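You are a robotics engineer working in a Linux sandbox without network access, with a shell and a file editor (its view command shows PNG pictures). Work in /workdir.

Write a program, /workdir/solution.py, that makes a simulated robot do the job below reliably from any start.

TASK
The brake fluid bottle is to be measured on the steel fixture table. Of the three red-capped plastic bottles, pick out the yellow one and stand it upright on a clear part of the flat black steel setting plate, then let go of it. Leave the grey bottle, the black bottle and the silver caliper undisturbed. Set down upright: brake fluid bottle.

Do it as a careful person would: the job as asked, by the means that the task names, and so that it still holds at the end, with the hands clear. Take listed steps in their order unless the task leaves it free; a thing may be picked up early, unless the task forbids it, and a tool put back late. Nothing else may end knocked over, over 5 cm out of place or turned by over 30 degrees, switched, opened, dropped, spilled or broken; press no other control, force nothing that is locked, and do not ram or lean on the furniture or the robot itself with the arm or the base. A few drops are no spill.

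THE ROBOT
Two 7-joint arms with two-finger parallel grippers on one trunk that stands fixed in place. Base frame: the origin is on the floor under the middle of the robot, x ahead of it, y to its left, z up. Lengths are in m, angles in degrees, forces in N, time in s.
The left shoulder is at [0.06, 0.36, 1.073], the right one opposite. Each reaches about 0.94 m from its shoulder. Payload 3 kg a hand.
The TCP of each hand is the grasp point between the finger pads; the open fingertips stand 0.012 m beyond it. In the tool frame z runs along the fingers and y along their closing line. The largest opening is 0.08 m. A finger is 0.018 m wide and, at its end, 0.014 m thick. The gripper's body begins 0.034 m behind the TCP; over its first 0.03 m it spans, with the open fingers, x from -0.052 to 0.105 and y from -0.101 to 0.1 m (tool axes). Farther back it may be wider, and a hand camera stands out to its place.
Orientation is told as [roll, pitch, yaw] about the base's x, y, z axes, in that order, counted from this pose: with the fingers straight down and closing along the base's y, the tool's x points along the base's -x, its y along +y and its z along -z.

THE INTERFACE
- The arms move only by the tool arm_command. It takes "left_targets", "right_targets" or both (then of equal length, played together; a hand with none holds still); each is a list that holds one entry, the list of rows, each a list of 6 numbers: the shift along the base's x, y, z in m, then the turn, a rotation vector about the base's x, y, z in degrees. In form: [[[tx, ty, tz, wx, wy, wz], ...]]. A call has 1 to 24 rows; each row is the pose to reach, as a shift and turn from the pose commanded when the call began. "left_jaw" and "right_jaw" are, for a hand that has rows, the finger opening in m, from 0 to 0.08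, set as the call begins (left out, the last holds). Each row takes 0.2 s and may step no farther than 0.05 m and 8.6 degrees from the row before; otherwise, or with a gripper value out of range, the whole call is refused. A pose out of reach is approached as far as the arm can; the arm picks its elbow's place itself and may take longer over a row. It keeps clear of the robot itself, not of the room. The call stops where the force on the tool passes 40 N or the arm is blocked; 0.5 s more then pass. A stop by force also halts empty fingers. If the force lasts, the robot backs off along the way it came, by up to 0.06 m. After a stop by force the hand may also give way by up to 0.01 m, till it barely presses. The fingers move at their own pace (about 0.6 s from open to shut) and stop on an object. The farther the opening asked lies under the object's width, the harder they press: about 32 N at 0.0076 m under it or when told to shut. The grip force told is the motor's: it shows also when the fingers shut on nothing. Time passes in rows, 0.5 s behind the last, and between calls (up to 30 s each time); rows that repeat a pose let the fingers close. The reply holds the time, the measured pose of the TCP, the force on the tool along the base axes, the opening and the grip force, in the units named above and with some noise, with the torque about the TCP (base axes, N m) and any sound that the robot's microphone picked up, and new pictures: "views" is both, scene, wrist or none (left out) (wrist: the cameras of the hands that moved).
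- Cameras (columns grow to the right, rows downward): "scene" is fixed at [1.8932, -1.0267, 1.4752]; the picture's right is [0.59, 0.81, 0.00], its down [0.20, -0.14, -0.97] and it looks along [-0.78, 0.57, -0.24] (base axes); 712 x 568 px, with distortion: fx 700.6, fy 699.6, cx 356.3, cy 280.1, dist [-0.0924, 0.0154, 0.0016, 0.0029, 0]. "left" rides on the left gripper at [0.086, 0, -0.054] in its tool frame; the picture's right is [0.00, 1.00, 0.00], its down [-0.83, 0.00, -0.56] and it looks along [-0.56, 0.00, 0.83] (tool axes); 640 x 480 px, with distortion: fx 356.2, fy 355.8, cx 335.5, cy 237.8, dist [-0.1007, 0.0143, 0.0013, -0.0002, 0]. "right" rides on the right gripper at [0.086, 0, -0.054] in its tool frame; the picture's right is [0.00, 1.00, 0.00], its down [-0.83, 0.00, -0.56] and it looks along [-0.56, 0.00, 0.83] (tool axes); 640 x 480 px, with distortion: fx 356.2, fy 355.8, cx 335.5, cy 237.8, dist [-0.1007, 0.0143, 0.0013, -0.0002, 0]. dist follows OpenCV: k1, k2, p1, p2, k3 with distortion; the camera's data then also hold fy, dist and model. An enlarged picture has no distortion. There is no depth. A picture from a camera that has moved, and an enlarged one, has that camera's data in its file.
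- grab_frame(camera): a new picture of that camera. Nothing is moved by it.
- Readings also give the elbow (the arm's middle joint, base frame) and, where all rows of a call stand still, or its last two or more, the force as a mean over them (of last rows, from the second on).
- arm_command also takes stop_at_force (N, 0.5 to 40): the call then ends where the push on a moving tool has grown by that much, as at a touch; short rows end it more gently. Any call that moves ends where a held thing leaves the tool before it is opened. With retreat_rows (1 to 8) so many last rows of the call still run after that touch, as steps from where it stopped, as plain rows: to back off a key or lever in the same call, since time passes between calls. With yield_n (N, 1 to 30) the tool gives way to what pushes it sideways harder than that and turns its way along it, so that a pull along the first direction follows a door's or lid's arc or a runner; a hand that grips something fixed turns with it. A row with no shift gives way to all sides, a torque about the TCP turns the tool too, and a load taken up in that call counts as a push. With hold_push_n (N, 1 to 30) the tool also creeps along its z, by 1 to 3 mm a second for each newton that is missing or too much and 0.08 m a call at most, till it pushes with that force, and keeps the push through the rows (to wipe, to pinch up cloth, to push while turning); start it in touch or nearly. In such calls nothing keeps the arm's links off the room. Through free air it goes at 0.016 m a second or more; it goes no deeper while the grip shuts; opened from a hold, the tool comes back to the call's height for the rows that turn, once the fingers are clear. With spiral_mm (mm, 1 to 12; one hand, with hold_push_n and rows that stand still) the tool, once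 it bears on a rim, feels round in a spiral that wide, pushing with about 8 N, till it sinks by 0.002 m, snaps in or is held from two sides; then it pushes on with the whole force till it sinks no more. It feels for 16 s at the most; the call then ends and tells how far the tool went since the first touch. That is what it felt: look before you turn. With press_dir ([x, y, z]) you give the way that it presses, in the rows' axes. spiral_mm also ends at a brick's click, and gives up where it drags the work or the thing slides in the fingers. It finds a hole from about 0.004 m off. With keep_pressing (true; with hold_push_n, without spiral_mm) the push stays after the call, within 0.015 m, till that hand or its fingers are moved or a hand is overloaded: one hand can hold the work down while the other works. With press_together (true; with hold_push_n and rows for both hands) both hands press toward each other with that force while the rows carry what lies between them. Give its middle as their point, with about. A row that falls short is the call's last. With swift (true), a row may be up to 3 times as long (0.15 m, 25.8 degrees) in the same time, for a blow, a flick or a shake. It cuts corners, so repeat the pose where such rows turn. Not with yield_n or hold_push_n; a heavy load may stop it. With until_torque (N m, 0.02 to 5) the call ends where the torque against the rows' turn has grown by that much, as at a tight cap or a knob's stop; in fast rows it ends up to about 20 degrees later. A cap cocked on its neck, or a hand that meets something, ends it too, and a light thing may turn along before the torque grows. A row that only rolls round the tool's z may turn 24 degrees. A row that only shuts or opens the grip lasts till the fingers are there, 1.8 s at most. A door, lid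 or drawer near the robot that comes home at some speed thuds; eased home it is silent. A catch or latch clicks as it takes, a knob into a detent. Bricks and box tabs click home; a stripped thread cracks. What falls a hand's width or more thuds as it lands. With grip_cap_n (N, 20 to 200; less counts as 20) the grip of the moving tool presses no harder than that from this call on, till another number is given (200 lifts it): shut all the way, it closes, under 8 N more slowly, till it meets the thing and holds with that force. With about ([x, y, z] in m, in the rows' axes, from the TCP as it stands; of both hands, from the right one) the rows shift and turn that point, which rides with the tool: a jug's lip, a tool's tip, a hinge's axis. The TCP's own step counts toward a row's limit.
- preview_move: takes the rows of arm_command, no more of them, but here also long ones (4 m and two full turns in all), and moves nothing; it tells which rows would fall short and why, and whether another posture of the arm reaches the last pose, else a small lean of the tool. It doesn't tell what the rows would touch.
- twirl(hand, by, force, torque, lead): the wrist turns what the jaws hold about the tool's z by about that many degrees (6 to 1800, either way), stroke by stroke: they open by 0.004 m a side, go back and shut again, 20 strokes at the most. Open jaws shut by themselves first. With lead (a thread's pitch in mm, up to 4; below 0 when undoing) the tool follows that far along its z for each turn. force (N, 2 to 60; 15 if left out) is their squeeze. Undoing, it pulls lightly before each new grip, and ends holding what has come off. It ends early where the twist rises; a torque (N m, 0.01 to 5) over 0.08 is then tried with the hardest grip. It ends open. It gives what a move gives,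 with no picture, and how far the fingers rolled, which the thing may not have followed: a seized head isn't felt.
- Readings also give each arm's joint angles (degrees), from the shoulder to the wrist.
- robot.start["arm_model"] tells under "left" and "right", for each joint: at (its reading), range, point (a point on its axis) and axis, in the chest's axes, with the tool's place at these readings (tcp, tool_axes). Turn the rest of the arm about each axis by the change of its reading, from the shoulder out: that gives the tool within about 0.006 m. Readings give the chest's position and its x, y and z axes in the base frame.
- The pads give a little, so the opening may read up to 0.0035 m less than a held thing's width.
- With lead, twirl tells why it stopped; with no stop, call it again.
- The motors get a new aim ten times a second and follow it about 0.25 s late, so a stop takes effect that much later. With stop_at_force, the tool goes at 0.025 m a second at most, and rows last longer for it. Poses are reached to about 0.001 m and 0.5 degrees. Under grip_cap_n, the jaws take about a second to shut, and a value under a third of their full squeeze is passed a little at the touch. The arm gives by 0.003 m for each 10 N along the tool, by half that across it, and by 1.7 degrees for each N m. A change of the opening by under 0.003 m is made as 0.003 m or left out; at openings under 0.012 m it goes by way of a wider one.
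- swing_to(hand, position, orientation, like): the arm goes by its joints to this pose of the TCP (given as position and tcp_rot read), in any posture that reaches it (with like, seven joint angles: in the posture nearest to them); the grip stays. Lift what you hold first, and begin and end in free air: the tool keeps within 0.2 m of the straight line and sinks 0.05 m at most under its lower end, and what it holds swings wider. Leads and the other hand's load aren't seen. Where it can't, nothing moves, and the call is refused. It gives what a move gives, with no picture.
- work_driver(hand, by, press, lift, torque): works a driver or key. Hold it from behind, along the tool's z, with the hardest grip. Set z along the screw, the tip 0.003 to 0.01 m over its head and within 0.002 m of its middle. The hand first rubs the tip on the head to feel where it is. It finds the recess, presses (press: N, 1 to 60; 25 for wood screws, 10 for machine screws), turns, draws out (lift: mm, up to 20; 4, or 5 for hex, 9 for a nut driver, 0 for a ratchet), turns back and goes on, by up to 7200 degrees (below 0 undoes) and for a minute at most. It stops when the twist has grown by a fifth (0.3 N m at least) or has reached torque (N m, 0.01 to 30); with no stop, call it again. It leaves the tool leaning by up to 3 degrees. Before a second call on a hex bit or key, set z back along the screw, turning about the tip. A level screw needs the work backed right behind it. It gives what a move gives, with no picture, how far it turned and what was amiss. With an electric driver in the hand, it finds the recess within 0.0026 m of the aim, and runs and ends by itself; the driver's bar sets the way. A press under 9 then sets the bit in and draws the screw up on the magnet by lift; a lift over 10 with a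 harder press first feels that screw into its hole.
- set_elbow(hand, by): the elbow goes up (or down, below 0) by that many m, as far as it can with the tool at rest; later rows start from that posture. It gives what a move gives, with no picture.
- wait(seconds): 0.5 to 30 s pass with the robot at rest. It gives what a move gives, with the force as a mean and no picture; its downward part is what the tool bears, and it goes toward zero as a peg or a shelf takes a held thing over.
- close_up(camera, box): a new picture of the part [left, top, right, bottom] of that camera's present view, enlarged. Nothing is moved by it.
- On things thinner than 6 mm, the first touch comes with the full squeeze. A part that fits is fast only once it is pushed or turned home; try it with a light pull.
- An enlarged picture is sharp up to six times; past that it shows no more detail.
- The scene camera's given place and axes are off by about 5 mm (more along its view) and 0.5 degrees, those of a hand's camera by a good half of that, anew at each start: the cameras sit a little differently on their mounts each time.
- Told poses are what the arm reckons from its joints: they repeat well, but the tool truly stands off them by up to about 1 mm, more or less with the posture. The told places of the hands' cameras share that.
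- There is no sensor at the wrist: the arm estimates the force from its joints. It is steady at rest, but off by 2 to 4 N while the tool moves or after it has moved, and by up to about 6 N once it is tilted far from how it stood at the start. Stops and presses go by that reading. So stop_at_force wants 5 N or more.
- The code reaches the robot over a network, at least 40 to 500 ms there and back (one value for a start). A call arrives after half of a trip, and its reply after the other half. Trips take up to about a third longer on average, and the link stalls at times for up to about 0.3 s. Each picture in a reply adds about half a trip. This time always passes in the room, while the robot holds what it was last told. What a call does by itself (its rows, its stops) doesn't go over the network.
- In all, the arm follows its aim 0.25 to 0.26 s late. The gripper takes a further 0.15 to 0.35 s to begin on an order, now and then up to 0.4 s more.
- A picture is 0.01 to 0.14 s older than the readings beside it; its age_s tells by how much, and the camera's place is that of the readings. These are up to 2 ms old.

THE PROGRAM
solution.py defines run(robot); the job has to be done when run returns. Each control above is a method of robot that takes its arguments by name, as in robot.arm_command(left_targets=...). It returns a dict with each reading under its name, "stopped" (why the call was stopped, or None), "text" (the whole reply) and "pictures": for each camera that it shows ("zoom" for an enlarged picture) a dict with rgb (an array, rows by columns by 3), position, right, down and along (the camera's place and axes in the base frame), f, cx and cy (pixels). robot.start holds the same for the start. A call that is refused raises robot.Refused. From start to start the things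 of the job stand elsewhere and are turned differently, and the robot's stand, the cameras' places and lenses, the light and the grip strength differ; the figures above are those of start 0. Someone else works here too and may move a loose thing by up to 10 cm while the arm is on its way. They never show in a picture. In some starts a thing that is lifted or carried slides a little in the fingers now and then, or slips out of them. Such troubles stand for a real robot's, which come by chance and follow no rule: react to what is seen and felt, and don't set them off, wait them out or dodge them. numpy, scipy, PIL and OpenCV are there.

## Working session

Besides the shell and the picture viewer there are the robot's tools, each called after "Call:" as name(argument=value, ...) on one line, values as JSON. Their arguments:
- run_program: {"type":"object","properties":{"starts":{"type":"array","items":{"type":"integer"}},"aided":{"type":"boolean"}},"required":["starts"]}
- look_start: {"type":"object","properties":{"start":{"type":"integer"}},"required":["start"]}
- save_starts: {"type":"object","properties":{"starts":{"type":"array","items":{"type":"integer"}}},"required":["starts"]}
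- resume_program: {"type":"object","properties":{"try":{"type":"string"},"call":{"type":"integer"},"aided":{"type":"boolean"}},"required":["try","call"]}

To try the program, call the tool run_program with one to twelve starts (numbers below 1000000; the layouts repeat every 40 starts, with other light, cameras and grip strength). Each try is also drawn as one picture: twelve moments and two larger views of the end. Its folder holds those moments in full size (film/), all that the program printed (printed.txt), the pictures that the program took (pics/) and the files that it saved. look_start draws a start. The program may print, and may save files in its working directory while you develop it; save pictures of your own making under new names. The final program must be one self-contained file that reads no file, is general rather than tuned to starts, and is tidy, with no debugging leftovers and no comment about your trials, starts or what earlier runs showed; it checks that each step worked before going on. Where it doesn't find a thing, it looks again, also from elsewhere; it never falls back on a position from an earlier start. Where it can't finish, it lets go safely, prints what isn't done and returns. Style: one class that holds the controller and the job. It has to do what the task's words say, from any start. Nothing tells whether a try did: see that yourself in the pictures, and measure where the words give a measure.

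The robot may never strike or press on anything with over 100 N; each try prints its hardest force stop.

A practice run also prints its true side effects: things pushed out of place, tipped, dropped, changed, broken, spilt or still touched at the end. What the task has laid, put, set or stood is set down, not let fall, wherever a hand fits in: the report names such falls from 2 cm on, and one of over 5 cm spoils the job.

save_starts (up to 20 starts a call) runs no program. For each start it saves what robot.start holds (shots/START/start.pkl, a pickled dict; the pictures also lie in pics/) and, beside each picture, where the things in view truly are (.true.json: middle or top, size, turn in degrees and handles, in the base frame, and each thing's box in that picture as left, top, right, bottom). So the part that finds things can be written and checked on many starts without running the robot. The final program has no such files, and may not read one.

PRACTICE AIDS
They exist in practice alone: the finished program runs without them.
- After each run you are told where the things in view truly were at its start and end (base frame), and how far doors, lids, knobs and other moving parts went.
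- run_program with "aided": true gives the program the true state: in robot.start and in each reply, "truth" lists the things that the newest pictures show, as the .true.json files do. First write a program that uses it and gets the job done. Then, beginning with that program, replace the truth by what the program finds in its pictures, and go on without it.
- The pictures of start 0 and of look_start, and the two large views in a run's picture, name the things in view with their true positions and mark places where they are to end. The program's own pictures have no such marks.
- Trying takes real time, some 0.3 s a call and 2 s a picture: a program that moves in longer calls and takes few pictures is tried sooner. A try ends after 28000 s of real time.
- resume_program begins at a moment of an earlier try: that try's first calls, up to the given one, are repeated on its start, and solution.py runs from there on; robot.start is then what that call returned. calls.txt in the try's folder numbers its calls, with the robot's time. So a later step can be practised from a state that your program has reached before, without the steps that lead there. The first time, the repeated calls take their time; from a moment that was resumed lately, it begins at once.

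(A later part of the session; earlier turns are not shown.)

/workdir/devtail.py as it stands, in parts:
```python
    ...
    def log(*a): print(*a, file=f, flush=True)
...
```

Call:
run_program(starts=[45,46,47,48,49,50,51,52,53,54,55,58], aided=true)

```text
start 45: the program ran to its end; ended at 60 s after 35 calls; force stops 0; side effects: none; picture: runs/006_start45/film.png
truly, at the start (base frame, m): brake fluid bottle middle [0.52, 0.031, 1.011], turned -85.0 degrees; steel setting plate middle [0.717, -0.414, 0.909], turned -4.0 degrees; lid middle [0.52, 0.031, 1.115], turned -85.0 degrees; lid middle [0.65, 0.009, 1.115], turned 0.0 degrees; lid middle [0.65, -0.131, 1.115], turned 0.0 degrees; motor oil bottle middle [0.65, 0.009, 1.011], turned 0.0 degrees; motor oil bottle middle [0.65, -0.131, 1.011], turned 0.0 degrees; caliper slide middle [0.701, -0.48, 0.923], slid to 0.0 (shut 0.0, open 0.14); vernier caliper middle [0.803, -0.433, 0.92], turned 29.0 degrees
truly, at the end (base frame, m): brake fluid bottle middle [0.7, -0.362, 1.029], turned -126.0 degrees; steel setting plate middle [0.717, -0.414, 0.909], turned -4.0 degrees
truly, parts that move: caliper slide slides from 0 (shut) to 140 (open) mm: 0 at the start, 0 to 0 on the way, 0 at the end
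Done: the brake fluid bottle stands upright on a clear part of the plate.

start 46: the program ran to its end; ended at 146 s after 85 calls; force stops 0; side effects: none; picture: runs/006_start46/film.png
truly, at the start (base frame, m): brake fluid bottle middle [0.778, 0.359, 1.011], turned -153.0 degrees; steel setting plate middle [0.767, -0.381, 0.909], turned -4.0 degrees; lid middle [0.7, 0.041, 1.115], turned 0.0 degrees; lid middle [0.7, -0.099, 1.115], turned 0.0 degrees; lid middle [0.778, 0.359, 1.115], turned -153.0 degrees; motor oil bottle middle [0.7, 0.041, 1.011], turned 0.0 degrees; motor oil bottle middle [0.7, -0.099, 1.011], turned 0.0 degrees; caliper slide middle [0.751, -0.447, 0.923], slid to 0.0 (shut 0.0, open 0.14); vernier caliper middle [0.853, -0.4, 0.92], turned 29.0 degrees
truly, at the end (base frame, m): brake fluid bottle middle [0.749, -0.309, 1.029], turned 149.0 degrees; steel setting plate middle [0.767, -0.381, 0.909], turned -4.0 degrees
truly, parts that move: caliper slide slides from 0 (shut) to 140 (open) mm: 0 at the start, 0 to 0 on the way, 0 at the end
Done: the brake fluid bottle stands upright on a clear part of the plate.

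start 47: the program ran to its end; ended at 63 s after 35 calls; force stops 0; side effects: none; picture: runs/006_start47/film.png
truly, at the start (base frame, m): brake fluid bottle middle [0.769, 0.108, 1.011], turned 75.0 degrees; steel setting plate middle [0.717, -0.398, 0.909], turned -4.0 degrees; lid middle [0.65, 0.025, 1.115], turned 0.0 degrees; lid middle [0.769, 0.108, 1.115], turned 75.0 degrees; motor oil bottle middle [0.65, 0.025, 1.011], turned 0.0 degrees; lid middle [0.65, -0.115, 1.115], turned 0.0 degrees; motor oil bottle middle [0.65, -0.115, 1.011], turned 0.0 degrees; caliper slide middle [0.701, -0.464, 0.923], slid to 0.0 (shut 0.0, open 0.14); vernier caliper middle [0.803, -0.417, 0.92], turned 29.0 degrees
truly, at the end (base frame, m): brake fluid bottle middle [0.7, -0.34, 1.029], turned 45.0 degrees; steel setting plate middle [0.717, -0.398, 0.909], turned -4.0 degrees
truly, parts that move: caliper slide slides from 0 (shut) to 140 (open) mm: 0 at the start, 0 to 0 on the way, 0 at the end
Done: the brake fluid bottle stands upright on a clear part of the plate.

start 48: the program ran to its end; ended at 125 s after 69 calls; force stops 0; side effects: none; picture: runs/006_start48/film.png
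truly, at the start (base frame, m): brake fluid bottle middle [0.891, 0.386, 1.011], turned -153.0 degrees; steel setting plate middle [0.785, -0.273, 0.909], turned -4.0 degrees; lid middle [0.718, 0.01, 1.115], turned 0.0 degrees; motor oil bottle middle [0.718, 0.01, 1.011], turned 0.0 degrees; caliper slide middle [0.769, -0.339, 0.923], slid to 0.0 (shut 0.0, open 0.14); vernier caliper middle [0.871, -0.292, 0.92], turned 29.0 degrees; lid middle [0.718, 0.15, 1.115], turned 0.0 degrees; motor oil bottle middle [0.718, 0.15, 1.011], turned 0.0 degrees
truly, at the end (base frame, m): brake fluid bottle middle [0.769, -0.201, 1.029], turned 159.0 degrees; steel setting plate middle [0.785, -0.273, 0.909], turned -4.0 degrees
truly, parts that move: caliper slide slides from 0 (shut) to 140 (open) mm: 0 at the start, 0 to 0 on the way, 0 at the end; fixture power switch turns from 0 (shut) to 90 (open) degrees: 0 at the start, 0 to 0 on the way, 0 at the end; fixture test button slides from 0 (shut) to 5 (open) mm: -0 at the start, -0 to -0 on the way, -0 at the end
Done: the brake fluid bottle stands upright on a clear part of the plate.

start 49: the program ran to its end; ended at 84 s after 41 calls; force stops 0; side effects: none; picture: runs/006_start49/film.png
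truly, at the start (base frame, m): brake fluid bottle middle [0.741, 0.045, 1.011], turned 120.0 degrees; steel setting plate middle [0.817, -0.543, 0.909], turned -4.0 degrees; lid middle [0.75, -0.26, 1.115], turned 0.0 degrees; lid middle [0.741, 0.045, 1.115], turned 120.0 degrees; lid middle [0.75, -0.12, 1.115], turned 0.0 degrees; motor oil bottle middle [0.75, -0.26, 1.011], turned 0.0 degrees; motor oil bottle middle [0.75, -0.12, 1.011], turned 0.0 degrees
truly, at the end (base frame, m): brake fluid bottle middle [0.789, -0.484, 1.029], turned 85.0 degrees; steel setting plate middle [0.817, -0.543, 0.909], turned -4.0 degrees
truly, parts that move: caliper slide slides from 0 (shut) to 140 (open) mm: 0 at the start, 0 to 0 on the way, 0 at the end
Done: the brake fluid bottle stands upright on a clear part of the plate.

start 50: the program ran to its end; ended at 87 s after 41 calls; force stops 0; side effects: none; picture: runs/006_start50/film.png
truly, at the start (base frame, m): brake fluid bottle middle [0.792, 0.092, 1.011], turned 15.0 degrees; steel setting plate middle [0.689, -0.323, 0.909], turned -4.0 degrees; lid middle [0.622, 0.1, 1.115], turned 0.0 degrees; motor oil bottle middle [0.622, 0.1, 1.011], turned 0.0 degrees; lid middle [0.622, -0.04, 1.115], turned 0.0 degrees; lid middle [0.792, 0.092, 1.115], turned 15.0 degrees; motor oil bottle middle [0.622, -0.04, 1.011], turned 0.0 degrees; caliper slide middle [0.673, -0.389, 0.923], slid to 0.0 (shut 0.0, open 0.14); vernier caliper middle [0.775, -0.342, 0.92], turned 29.0 degrees
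truly, at the end (base frame, m): brake fluid bottle middle [0.678, -0.249, 1.029], turned -11.0 degrees; steel setting plate middle [0.689, -0.323, 0.909], turned -4.0 degrees
truly, parts that move: caliper slide slides from 0 (shut) to 140 (open) mm: 0 at the start, 0 to 0 on the way, 0 at the end
Done: the brake fluid bottle stands upright on a clear part of the plate.

start 51: the program ran to its end; ended at 71 s after 38 calls; force stops 0; side effects: none; picture: runs/006_start51/film.png
truly, at the start (base frame, m): brake fluid bottle middle [0.791, 0.298, 1.011], turned -146.0 degrees; steel setting plate middle [0.767, -0.271, 0.909], turned -4.0 degrees; lid middle [0.7, 0.012, 1.115], turned 0.0 degrees; motor oil bottle middle [0.7, 0.012, 1.011], turned 0.0 degrees; caliper slide middle [0.751, -0.337, 0.923], slid to 0.0 (shut 0.0, open 0.14); vernier caliper middle [0.853, -0.29, 0.92], turned 29.0 degrees; lid middle [0.7, 0.152, 1.115], turned 0.0 degrees; motor oil bottle middle [0.7, 0.152, 1.011], turned 0.0 degrees
truly, at the end (base frame, m): brake fluid bottle middle [0.751, -0.188, 1.029], turned 178.0 degrees; steel setting plate middle [0.767, -0.271, 0.909], turned -4.0 degrees
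truly, parts that move: caliper slide slides from 0 (shut) to 140 (open) mm: 0 at the start, 0 to 0 on the way, 0 at the end; fixture power switch turns from 0 (shut) to 90 (open) degrees: 0 at the start, 0 to 0 on the way, 0 at the end
Done: the brake fluid bottle stands upright on a clear part of the plate.

start 52: the program ran to its end; ended at 77 s after 41 calls; force stops 0; side effects: none; picture: runs/006_start52/film.png
truly, at the start (base frame, m): brake fluid bottle middle [0.658, 0.389, 1.011], turned -147.0 degrees; steel setting plate middle [0.602, -0.273, 0.909], turned -4.0 degrees; lid middle [0.658, 0.389, 1.115], turned -147.0 degrees; lid middle [0.534, 0.15, 1.115], turned 0.0 degrees; lid middle [0.534, 0.01, 1.115], turned 0.0 degrees; vernier caliper middle [0.688, -0.292, 0.92], turned 29.0 degrees; caliper slide middle [0.586, -0.339, 0.923], slid to 0.0 (shut 0.0, open 0.14); motor oil bottle middle [0.534, 0.01, 1.011], turned 0.0 degrees; motor oil bottle middle [0.534, 0.15, 1.011], turned 0.0 degrees
truly, at the end (base frame, m): brake fluid bottle middle [0.592, -0.201, 1.029], turned 167.0 degrees; steel setting plate middle [0.602, -0.273, 0.909], turned -4.0 degrees
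truly, parts that move: caliper slide slides from 0 (shut) to 140 (open) mm: 0 at the start, 0 to 0 on the way, 0 at the end
Done: the brake fluid bottle stands upright on a clear part of the plate.

start 53: the program ran to its end; ended at 75 s after 38 calls; force stops 0; side effects: none; picture: runs/006_start53/film.png
truly, at the start (base frame, m): brake fluid bottle middle [0.786, 0.112, 1.011], turned 90.0 degrees; steel setting plate middle [0.767, -0.481, 0.909], turned -4.0 degrees; lid middle [0.7, -0.058, 1.115], turned 0.0 degrees; lid middle [0.786, 0.112, 1.115], turned 90.0 degrees; lid middle [0.7, -0.198, 1.115], turned 0.0 degrees; motor oil bottle middle [0.7, -0.058, 1.011], turned 0.0 degrees; motor oil bottle middle [0.7, -0.198, 1.011], turned 0.0 degrees; caliper slide middle [0.751, -0.547, 0.923], slid to 0.0 (shut 0.0, open 0.14); vernier caliper middle [0.853, -0.5, 0.92], turned 29.0 degrees
truly, at the end (base frame, m): brake fluid bottle middle [0.75, -0.432, 1.029], turned 54.0 degrees; steel setting plate middle [0.767, -0.481, 0.909], turned -4.0 degrees
truly, parts that move: caliper slide slides from 0 (shut) to 140 (open) mm: 0 at the start, 0 to 0 on the way, 0 at the end
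Done: the brake fluid bottle stands upright on a clear part of the plate.

start 54: the program ran to its end; ended at 120 s after 63 calls; force stops 0; side effects: none; picture: runs/006_start54/film.png
truly, at the start (base frame, m): brake fluid bottle middle [0.706, 0.43, 1.011], turned -85.0 degrees; steel setting plate middle [0.858, -0.323, 0.909], turned -4.0 degrees; lid middle [0.706, 0.43, 1.115], turned -86.0 degrees; lid middle [0.79, 0.1, 1.115], turned 0.0 degrees; lid middle [0.79, -0.04, 1.115], turned 0.0 degrees; motor oil bottle middle [0.79, 0.1, 1.011], turned 0.0 degrees; motor oil bottle middle [0.79, -0.04, 1.011], turned 0.0 degrees
truly, at the end (base frame, m): brake fluid bottle middle [0.856, -0.268, 1.029], turned -155.0 degrees; steel setting plate middle [0.858, -0.323, 0.909], turned -4.0 degrees
truly, parts that move: caliper slide slides from 0 (shut) to 140 (open) mm: 0 at the start, 0 to 0 on the way, 0 at the end
Done: the brake fluid bottle stands upright on a clear part of the plate.

start 55: the program ran to its end; ended at 83 s after 44 calls; force stops 0; side effects: none; picture: runs/006_start55/film.png
truly, at the start (base frame, m): brake fluid bottle middle [0.682, 0.567, 1.011], turned -142.0 degrees; steel setting plate middle [0.817, -0.146, 0.909], turned -4.0 degrees; lid middle [0.682, 0.567, 1.115], turned -142.0 degrees; lid middle [0.75, 0.277, 1.115], turned 0.0 degrees; motor oil bottle middle [0.75, 0.277, 1.011], turned 0.0 degrees; lid middle [0.75, 0.137, 1.115], turned 0.0 degrees; motor oil bottle middle [0.75, 0.137, 1.011], turned 0.0 degrees
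truly, at the end (base frame, m): brake fluid bottle middle [0.802, -0.069, 1.029], turned 166.0 degrees; steel setting plate middle [0.817, -0.146, 0.909], turned -4.0 degrees
truly, parts that move: caliper slide slides from 0 (shut) to 140 (open) mm: 0 at the start, 0 to 0 on the way, 0 at the end
Done: the brake fluid bottle stands upright on a clear part of the plate.

start 58: the program ran to its end; ended at 73 s after 38 calls; force stops 0; side effects: none; picture: runs/006_start58/film.png
truly, at the start (base frame, m): brake fluid bottle middle [0.618, 0.074, 1.011], turned 73.0 degrees; steel setting plate middle [0.808, -0.373, 0.909], turned -4.0 degrees; lid middle [0.618, 0.074, 1.115], turned 73.0 degrees; lid middle [0.741, 0.05, 1.115], turned 0.0 degrees; lid middle [0.741, -0.09, 1.115], turned 0.0 degrees; motor oil bottle middle [0.741, 0.05, 1.011], turned 0.0 degrees; motor oil bottle middle [0.741, -0.09, 1.011], turned 0.0 degrees
truly, at the end (base frame, m): brake fluid bottle middle [0.79, -0.321, 1.029], turned 40.0 degrees; steel setting plate middle [0.808, -0.373, 0.909], turned -4.0 degrees
truly, parts that move: caliper slide slides from 0 (shut) to 140 (open) mm: 0 at the start, 0 to 0 on the way, 0 at the end
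Done: the brake fluid bottle stands upright on a clear part of the plate.
```

```bash
cd /workdir; cat > brief.py <<'E'
import sys,re,glob
for f in sorted(glob.glob(f'runs/{sys.argv[1]}_start*/log.txt')):
    t=open(f).read()
    sl=[float(x)*1e3 for x in re.findall(r'check_carry.*?slide (\S+)',t)]
    pl=re.findall(r'survey.*\n plan (\w)\w+ (\d+)',t)
    tl=re.findall(r'check_carry.*, (\d+), [\d.]+\)\n',t)
    q7=[int(x) for x in re.findall(r'(-?\d+)\] F',t)]
    print(f[9:-8],''.join(a+b for a,b in pl),'slide',[round(x) for x in sl],'tilt',''.join(tl),'q7',min(q7),'grip',max(map(float,re.findall(r' g \S+ (\S+)',t))),'pics',re.findall(r'tab \S+ \S+ (\d+)',t),set(re.findall(r'RAISED.{0,80}|\[\'.{0,60}',t)) or '')
E
python3 brief.py 005; python3 brief.py 006; grep -v '^   ' runs/006_start46/log.txt | sed 's/oth.*clut//' | cut -c1-200
```

```text
start40 l45 slide [-1, -1, -1, 0, 0, 0, 0] tilt 0000000 q7 -168 grip 27.5 pics ['2', '22'] 
start41 l45r45 slide [0, 0, 0, 0, 0, 0, 0, 1, 0] tilt 111000000 q7 -173 grip 42.6 pics ['2', '14', '32'] 
start42 l45 slide [0, 0, 0, 0, 0, 0] tilt 011122 q7 -174 grip 44.5 pics ['2', '20'] 
start43 l32 slide [0, 0, 2, 0, 0, 0] tilt 000000 q7 -180 grip 27.5 pics ['2', '20'] 
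start44 l32 slide [0, 0, 1, 1, 1, 0, 0] tilt 0000011 q7 -179 grip 21.8 pics ['2', '22'] 
start45 r20 slide [0, 0, 1, 1, 0] tilt 01111 q7 -171 grip 27.0 pics ['2'] 
start45 r20 slide [0, 0, 0, 1, 1] tilt 00000 q7 -171 grip 26.6 pics ['2', '18'] 
start46 l20l20r20 slide [0, 13, 0, 0, 0, 0, 0, 0, -1, 0, -1] tilt 014000011111 q7 -181 grip 22.7 pics ['2', '12', '24', '42'] 
start47 r45 slide [0, -1, 0, 0, 0] tilt 00110 q7 -168 grip 44.8 pics ['2', '18'] 
start48 l32r20 slide [0, 0, 0, 0, 0, 0, 0, 1, 0, 0, 0] tilt 00000010000 q7 -173 grip 42.4 pics ['2', '18', '36'] 
start49 r32 slide [0, 1, 0, 1, 1, 1, 1] tilt 0111112 q7 -175 grip 41.7 pics ['2', '22'] 
start50 l45 slide [0, 0, 0, 0, 0, 0, 0] tilt 0000001 q7 -172 grip 34.4 pics ['2', '22'] 
start51 l45 slide [0, 0, 0, 0, 0, 0] tilt 000000 q7 -166 grip 24.3 pics ['2', '20'] 
start52 l20 slide [0, 1, 1, 1, 0, 0, 0] tilt 0001111 q7 -176 grip 39.7 pics ['2', '22'] 
start53 r45 slide [0, 0, 1, 0, 0, 0] tilt 000110 q7 -167 grip 37.4 pics ['2', '20'] 
start54 l20r32 slide [0, -1, 0, 1, 0, 0, 0, -1, -1] tilt 011100011 q7 -181 grip 33.7 pics ['2', '20', '32'] 
start55 l45 slide [0, 0, 1, 0, 0, 0, 0, 0] tilt 01111111 q7 -171 grip 22.5 pics ['2', '24'] 
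start58 r20 slide [0, 0, 0, 0, 0, -1] tilt 000000 q7 -180 grip 28.7 pics ['2', '20'] 
survey cap [0.785, 0.363, 1.112] 27.0 slide 0.0 plate [0.773, -0.38, -3.861]  986 tab 0.898 0.486 2 ([0.778, 0.359, 1.011], -153.0, 0, 0.9)
 plan left 20.0 [0.61, 0.18] 
pick cap [0.778, 0.359, 1.115] 24.0 slide 0.0 plate [0.773, -0.38, -3.861]  986 ([0.778, 0.359, 1.012], -153.0, 0, 0.9)
check_carry cap [0.778, 0.359, 1.13] 24.0 slide -0.0 plate [0.773, -0.38, -3.861]  986 ([0.777, 0.359, 1.027], -153.0, 0, 0.916)
 plan left 20.0 [0.6, 0.19] {'stop_soon': np.False_}
check_carry cap [0.69, 0.28, 1.12] 16.792 slide 0.013 plate [0.773, -0.38, -3.861]  986 ([0.73, 0.298, 1.018], -160.0, 14, 0.895)
 plan left 20.0 [0.69, 0.28] {'stop_soon': np.True_}
survey cap [0.736, 0.313, 1.113] 18.0 slide 0.013 plate [0.773, -0.379, -3.835]  953 tab 0.898 0.486 12 ([0.729, 0.31, 1.012], -161.0, 0, 0.9)
 plan left 20.0 [0.61, 0.18] 
pick cap [0.729, 0.309, 1.115] 18.0 slide 0.0 plate [0.773, -0.379, -3.835]  953 ([0.729, 0.31, 1.011], -161.0, 0, 0.9)
check_carry cap [0.729, 0.31, 1.129] 18.009 slide 0.0 plate [0.773, -0.379, -3.835]  953 ([0.729, 0.31, 1.026], -161.0, 0, 0.914)
 plan left 20.0 [0.6, 0.19] {'stop_soon': np.False_}
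check_carry cap [0.67, 0.26, 1.128] 12.984 slide -0.0 plate [0.773, -0.379, -3.835]  953 ([0.67, 0.26, 1.026], -165.0, 0, 0.914)
 plan left 20.0 [0.6, 0.19] {'stop_soon': np.False_}
check_carry cap [0.6, 0.19, 1.129] 4.918 slide 0.0 plate [0.773, -0.379, -3.835]  953 ([0.6, 0.19, 1.026], -174.0, 0, 0.915)
 plan left 20.0 [0.6, 0.19] {'stop_soon': np.False_}
survey cap [0.605, 0.193, 1.112] 3.0 slide 0.0 plate [0.772, -0.38, -4.033]  949 tab 0.898 0.486 24 ([0.6, 0.19, 1.011], -173.0, 0, 0.9)
 plan right 20.0 [0.75, -0.31] 
pick cap [0.601, 0.191, 1.114] 6.0 slide 0.0 plate [0.772, -0.38, -4.033]  949 ([0.6, 0.191, 1.012], -173.0, 0, 0.9)
check_carry cap [0.6, 0.19, 1.129] 6.047 slide 0.0 plate [0.772, -0.38, -4.033]  949 ([0.6, 0.191, 1.026], -173.0, 0, 0.915)
 plan right 20.0 [0.75, -0.31] {'stop_soon': np.False_}
check_carry cap [0.55, 0.08, 1.129] 2.353 slide 0.0 plate [0.772, -0.38, -4.033]  949 ([0.55, 0.081, 1.027], -176.0, 1, 0.915)
 plan right 20.0 [0.75, -0.31] {'stop_soon': np.False_}
check_carry cap [0.55, -0.05, 1.13] -7.276 slide 0.0 plate [0.772, -0.38, -4.033]  949 ([0.55, -0.049, 1.027], 175.0, 1, 0.915)
 plan right 20.0 [0.75, -0.31] {'stop_soon': np.False_}
check_carry cap [0.558, -0.18, 1.129] -19.764 slide -0.001 plate [0.772, -0.38, -4.033]  949 ([0.559, -0.179, 1.026], 163.0, 1, 0.914)
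 plan right 20.0 [0.75, -0.31] {'stop_soon': np.False_}
check_carry cap [0.62, -0.27, 1.147] -30.398 slide 0.0 plate [0.772, -0.38, -4.033]  906 ([0.621, -0.269, 1.044], 153.0, 1, 0.932)
 plan right 20.0 [0.75, -0.31] {'stop_soon': np.False_}
check_carry cap [0.75, -0.31, 1.148] -35.383 slide -0.001 plate [0.772, -0.38, -4.033]  869 ([0.751, -0.309, 1.044], 148.0, 1, 0.932)
 plan right 20.0 [0.75, -0.31] {'stop_soon': np.False_}
survey cap [0.756, -0.31, 1.127] 150.0 slide -0.001 plate [0.771, -0.379, -3.838]  878 tab 0.898 0.486 42 ([0.749, -0.309, 1.029], 149.0, 0, 0.918)
```

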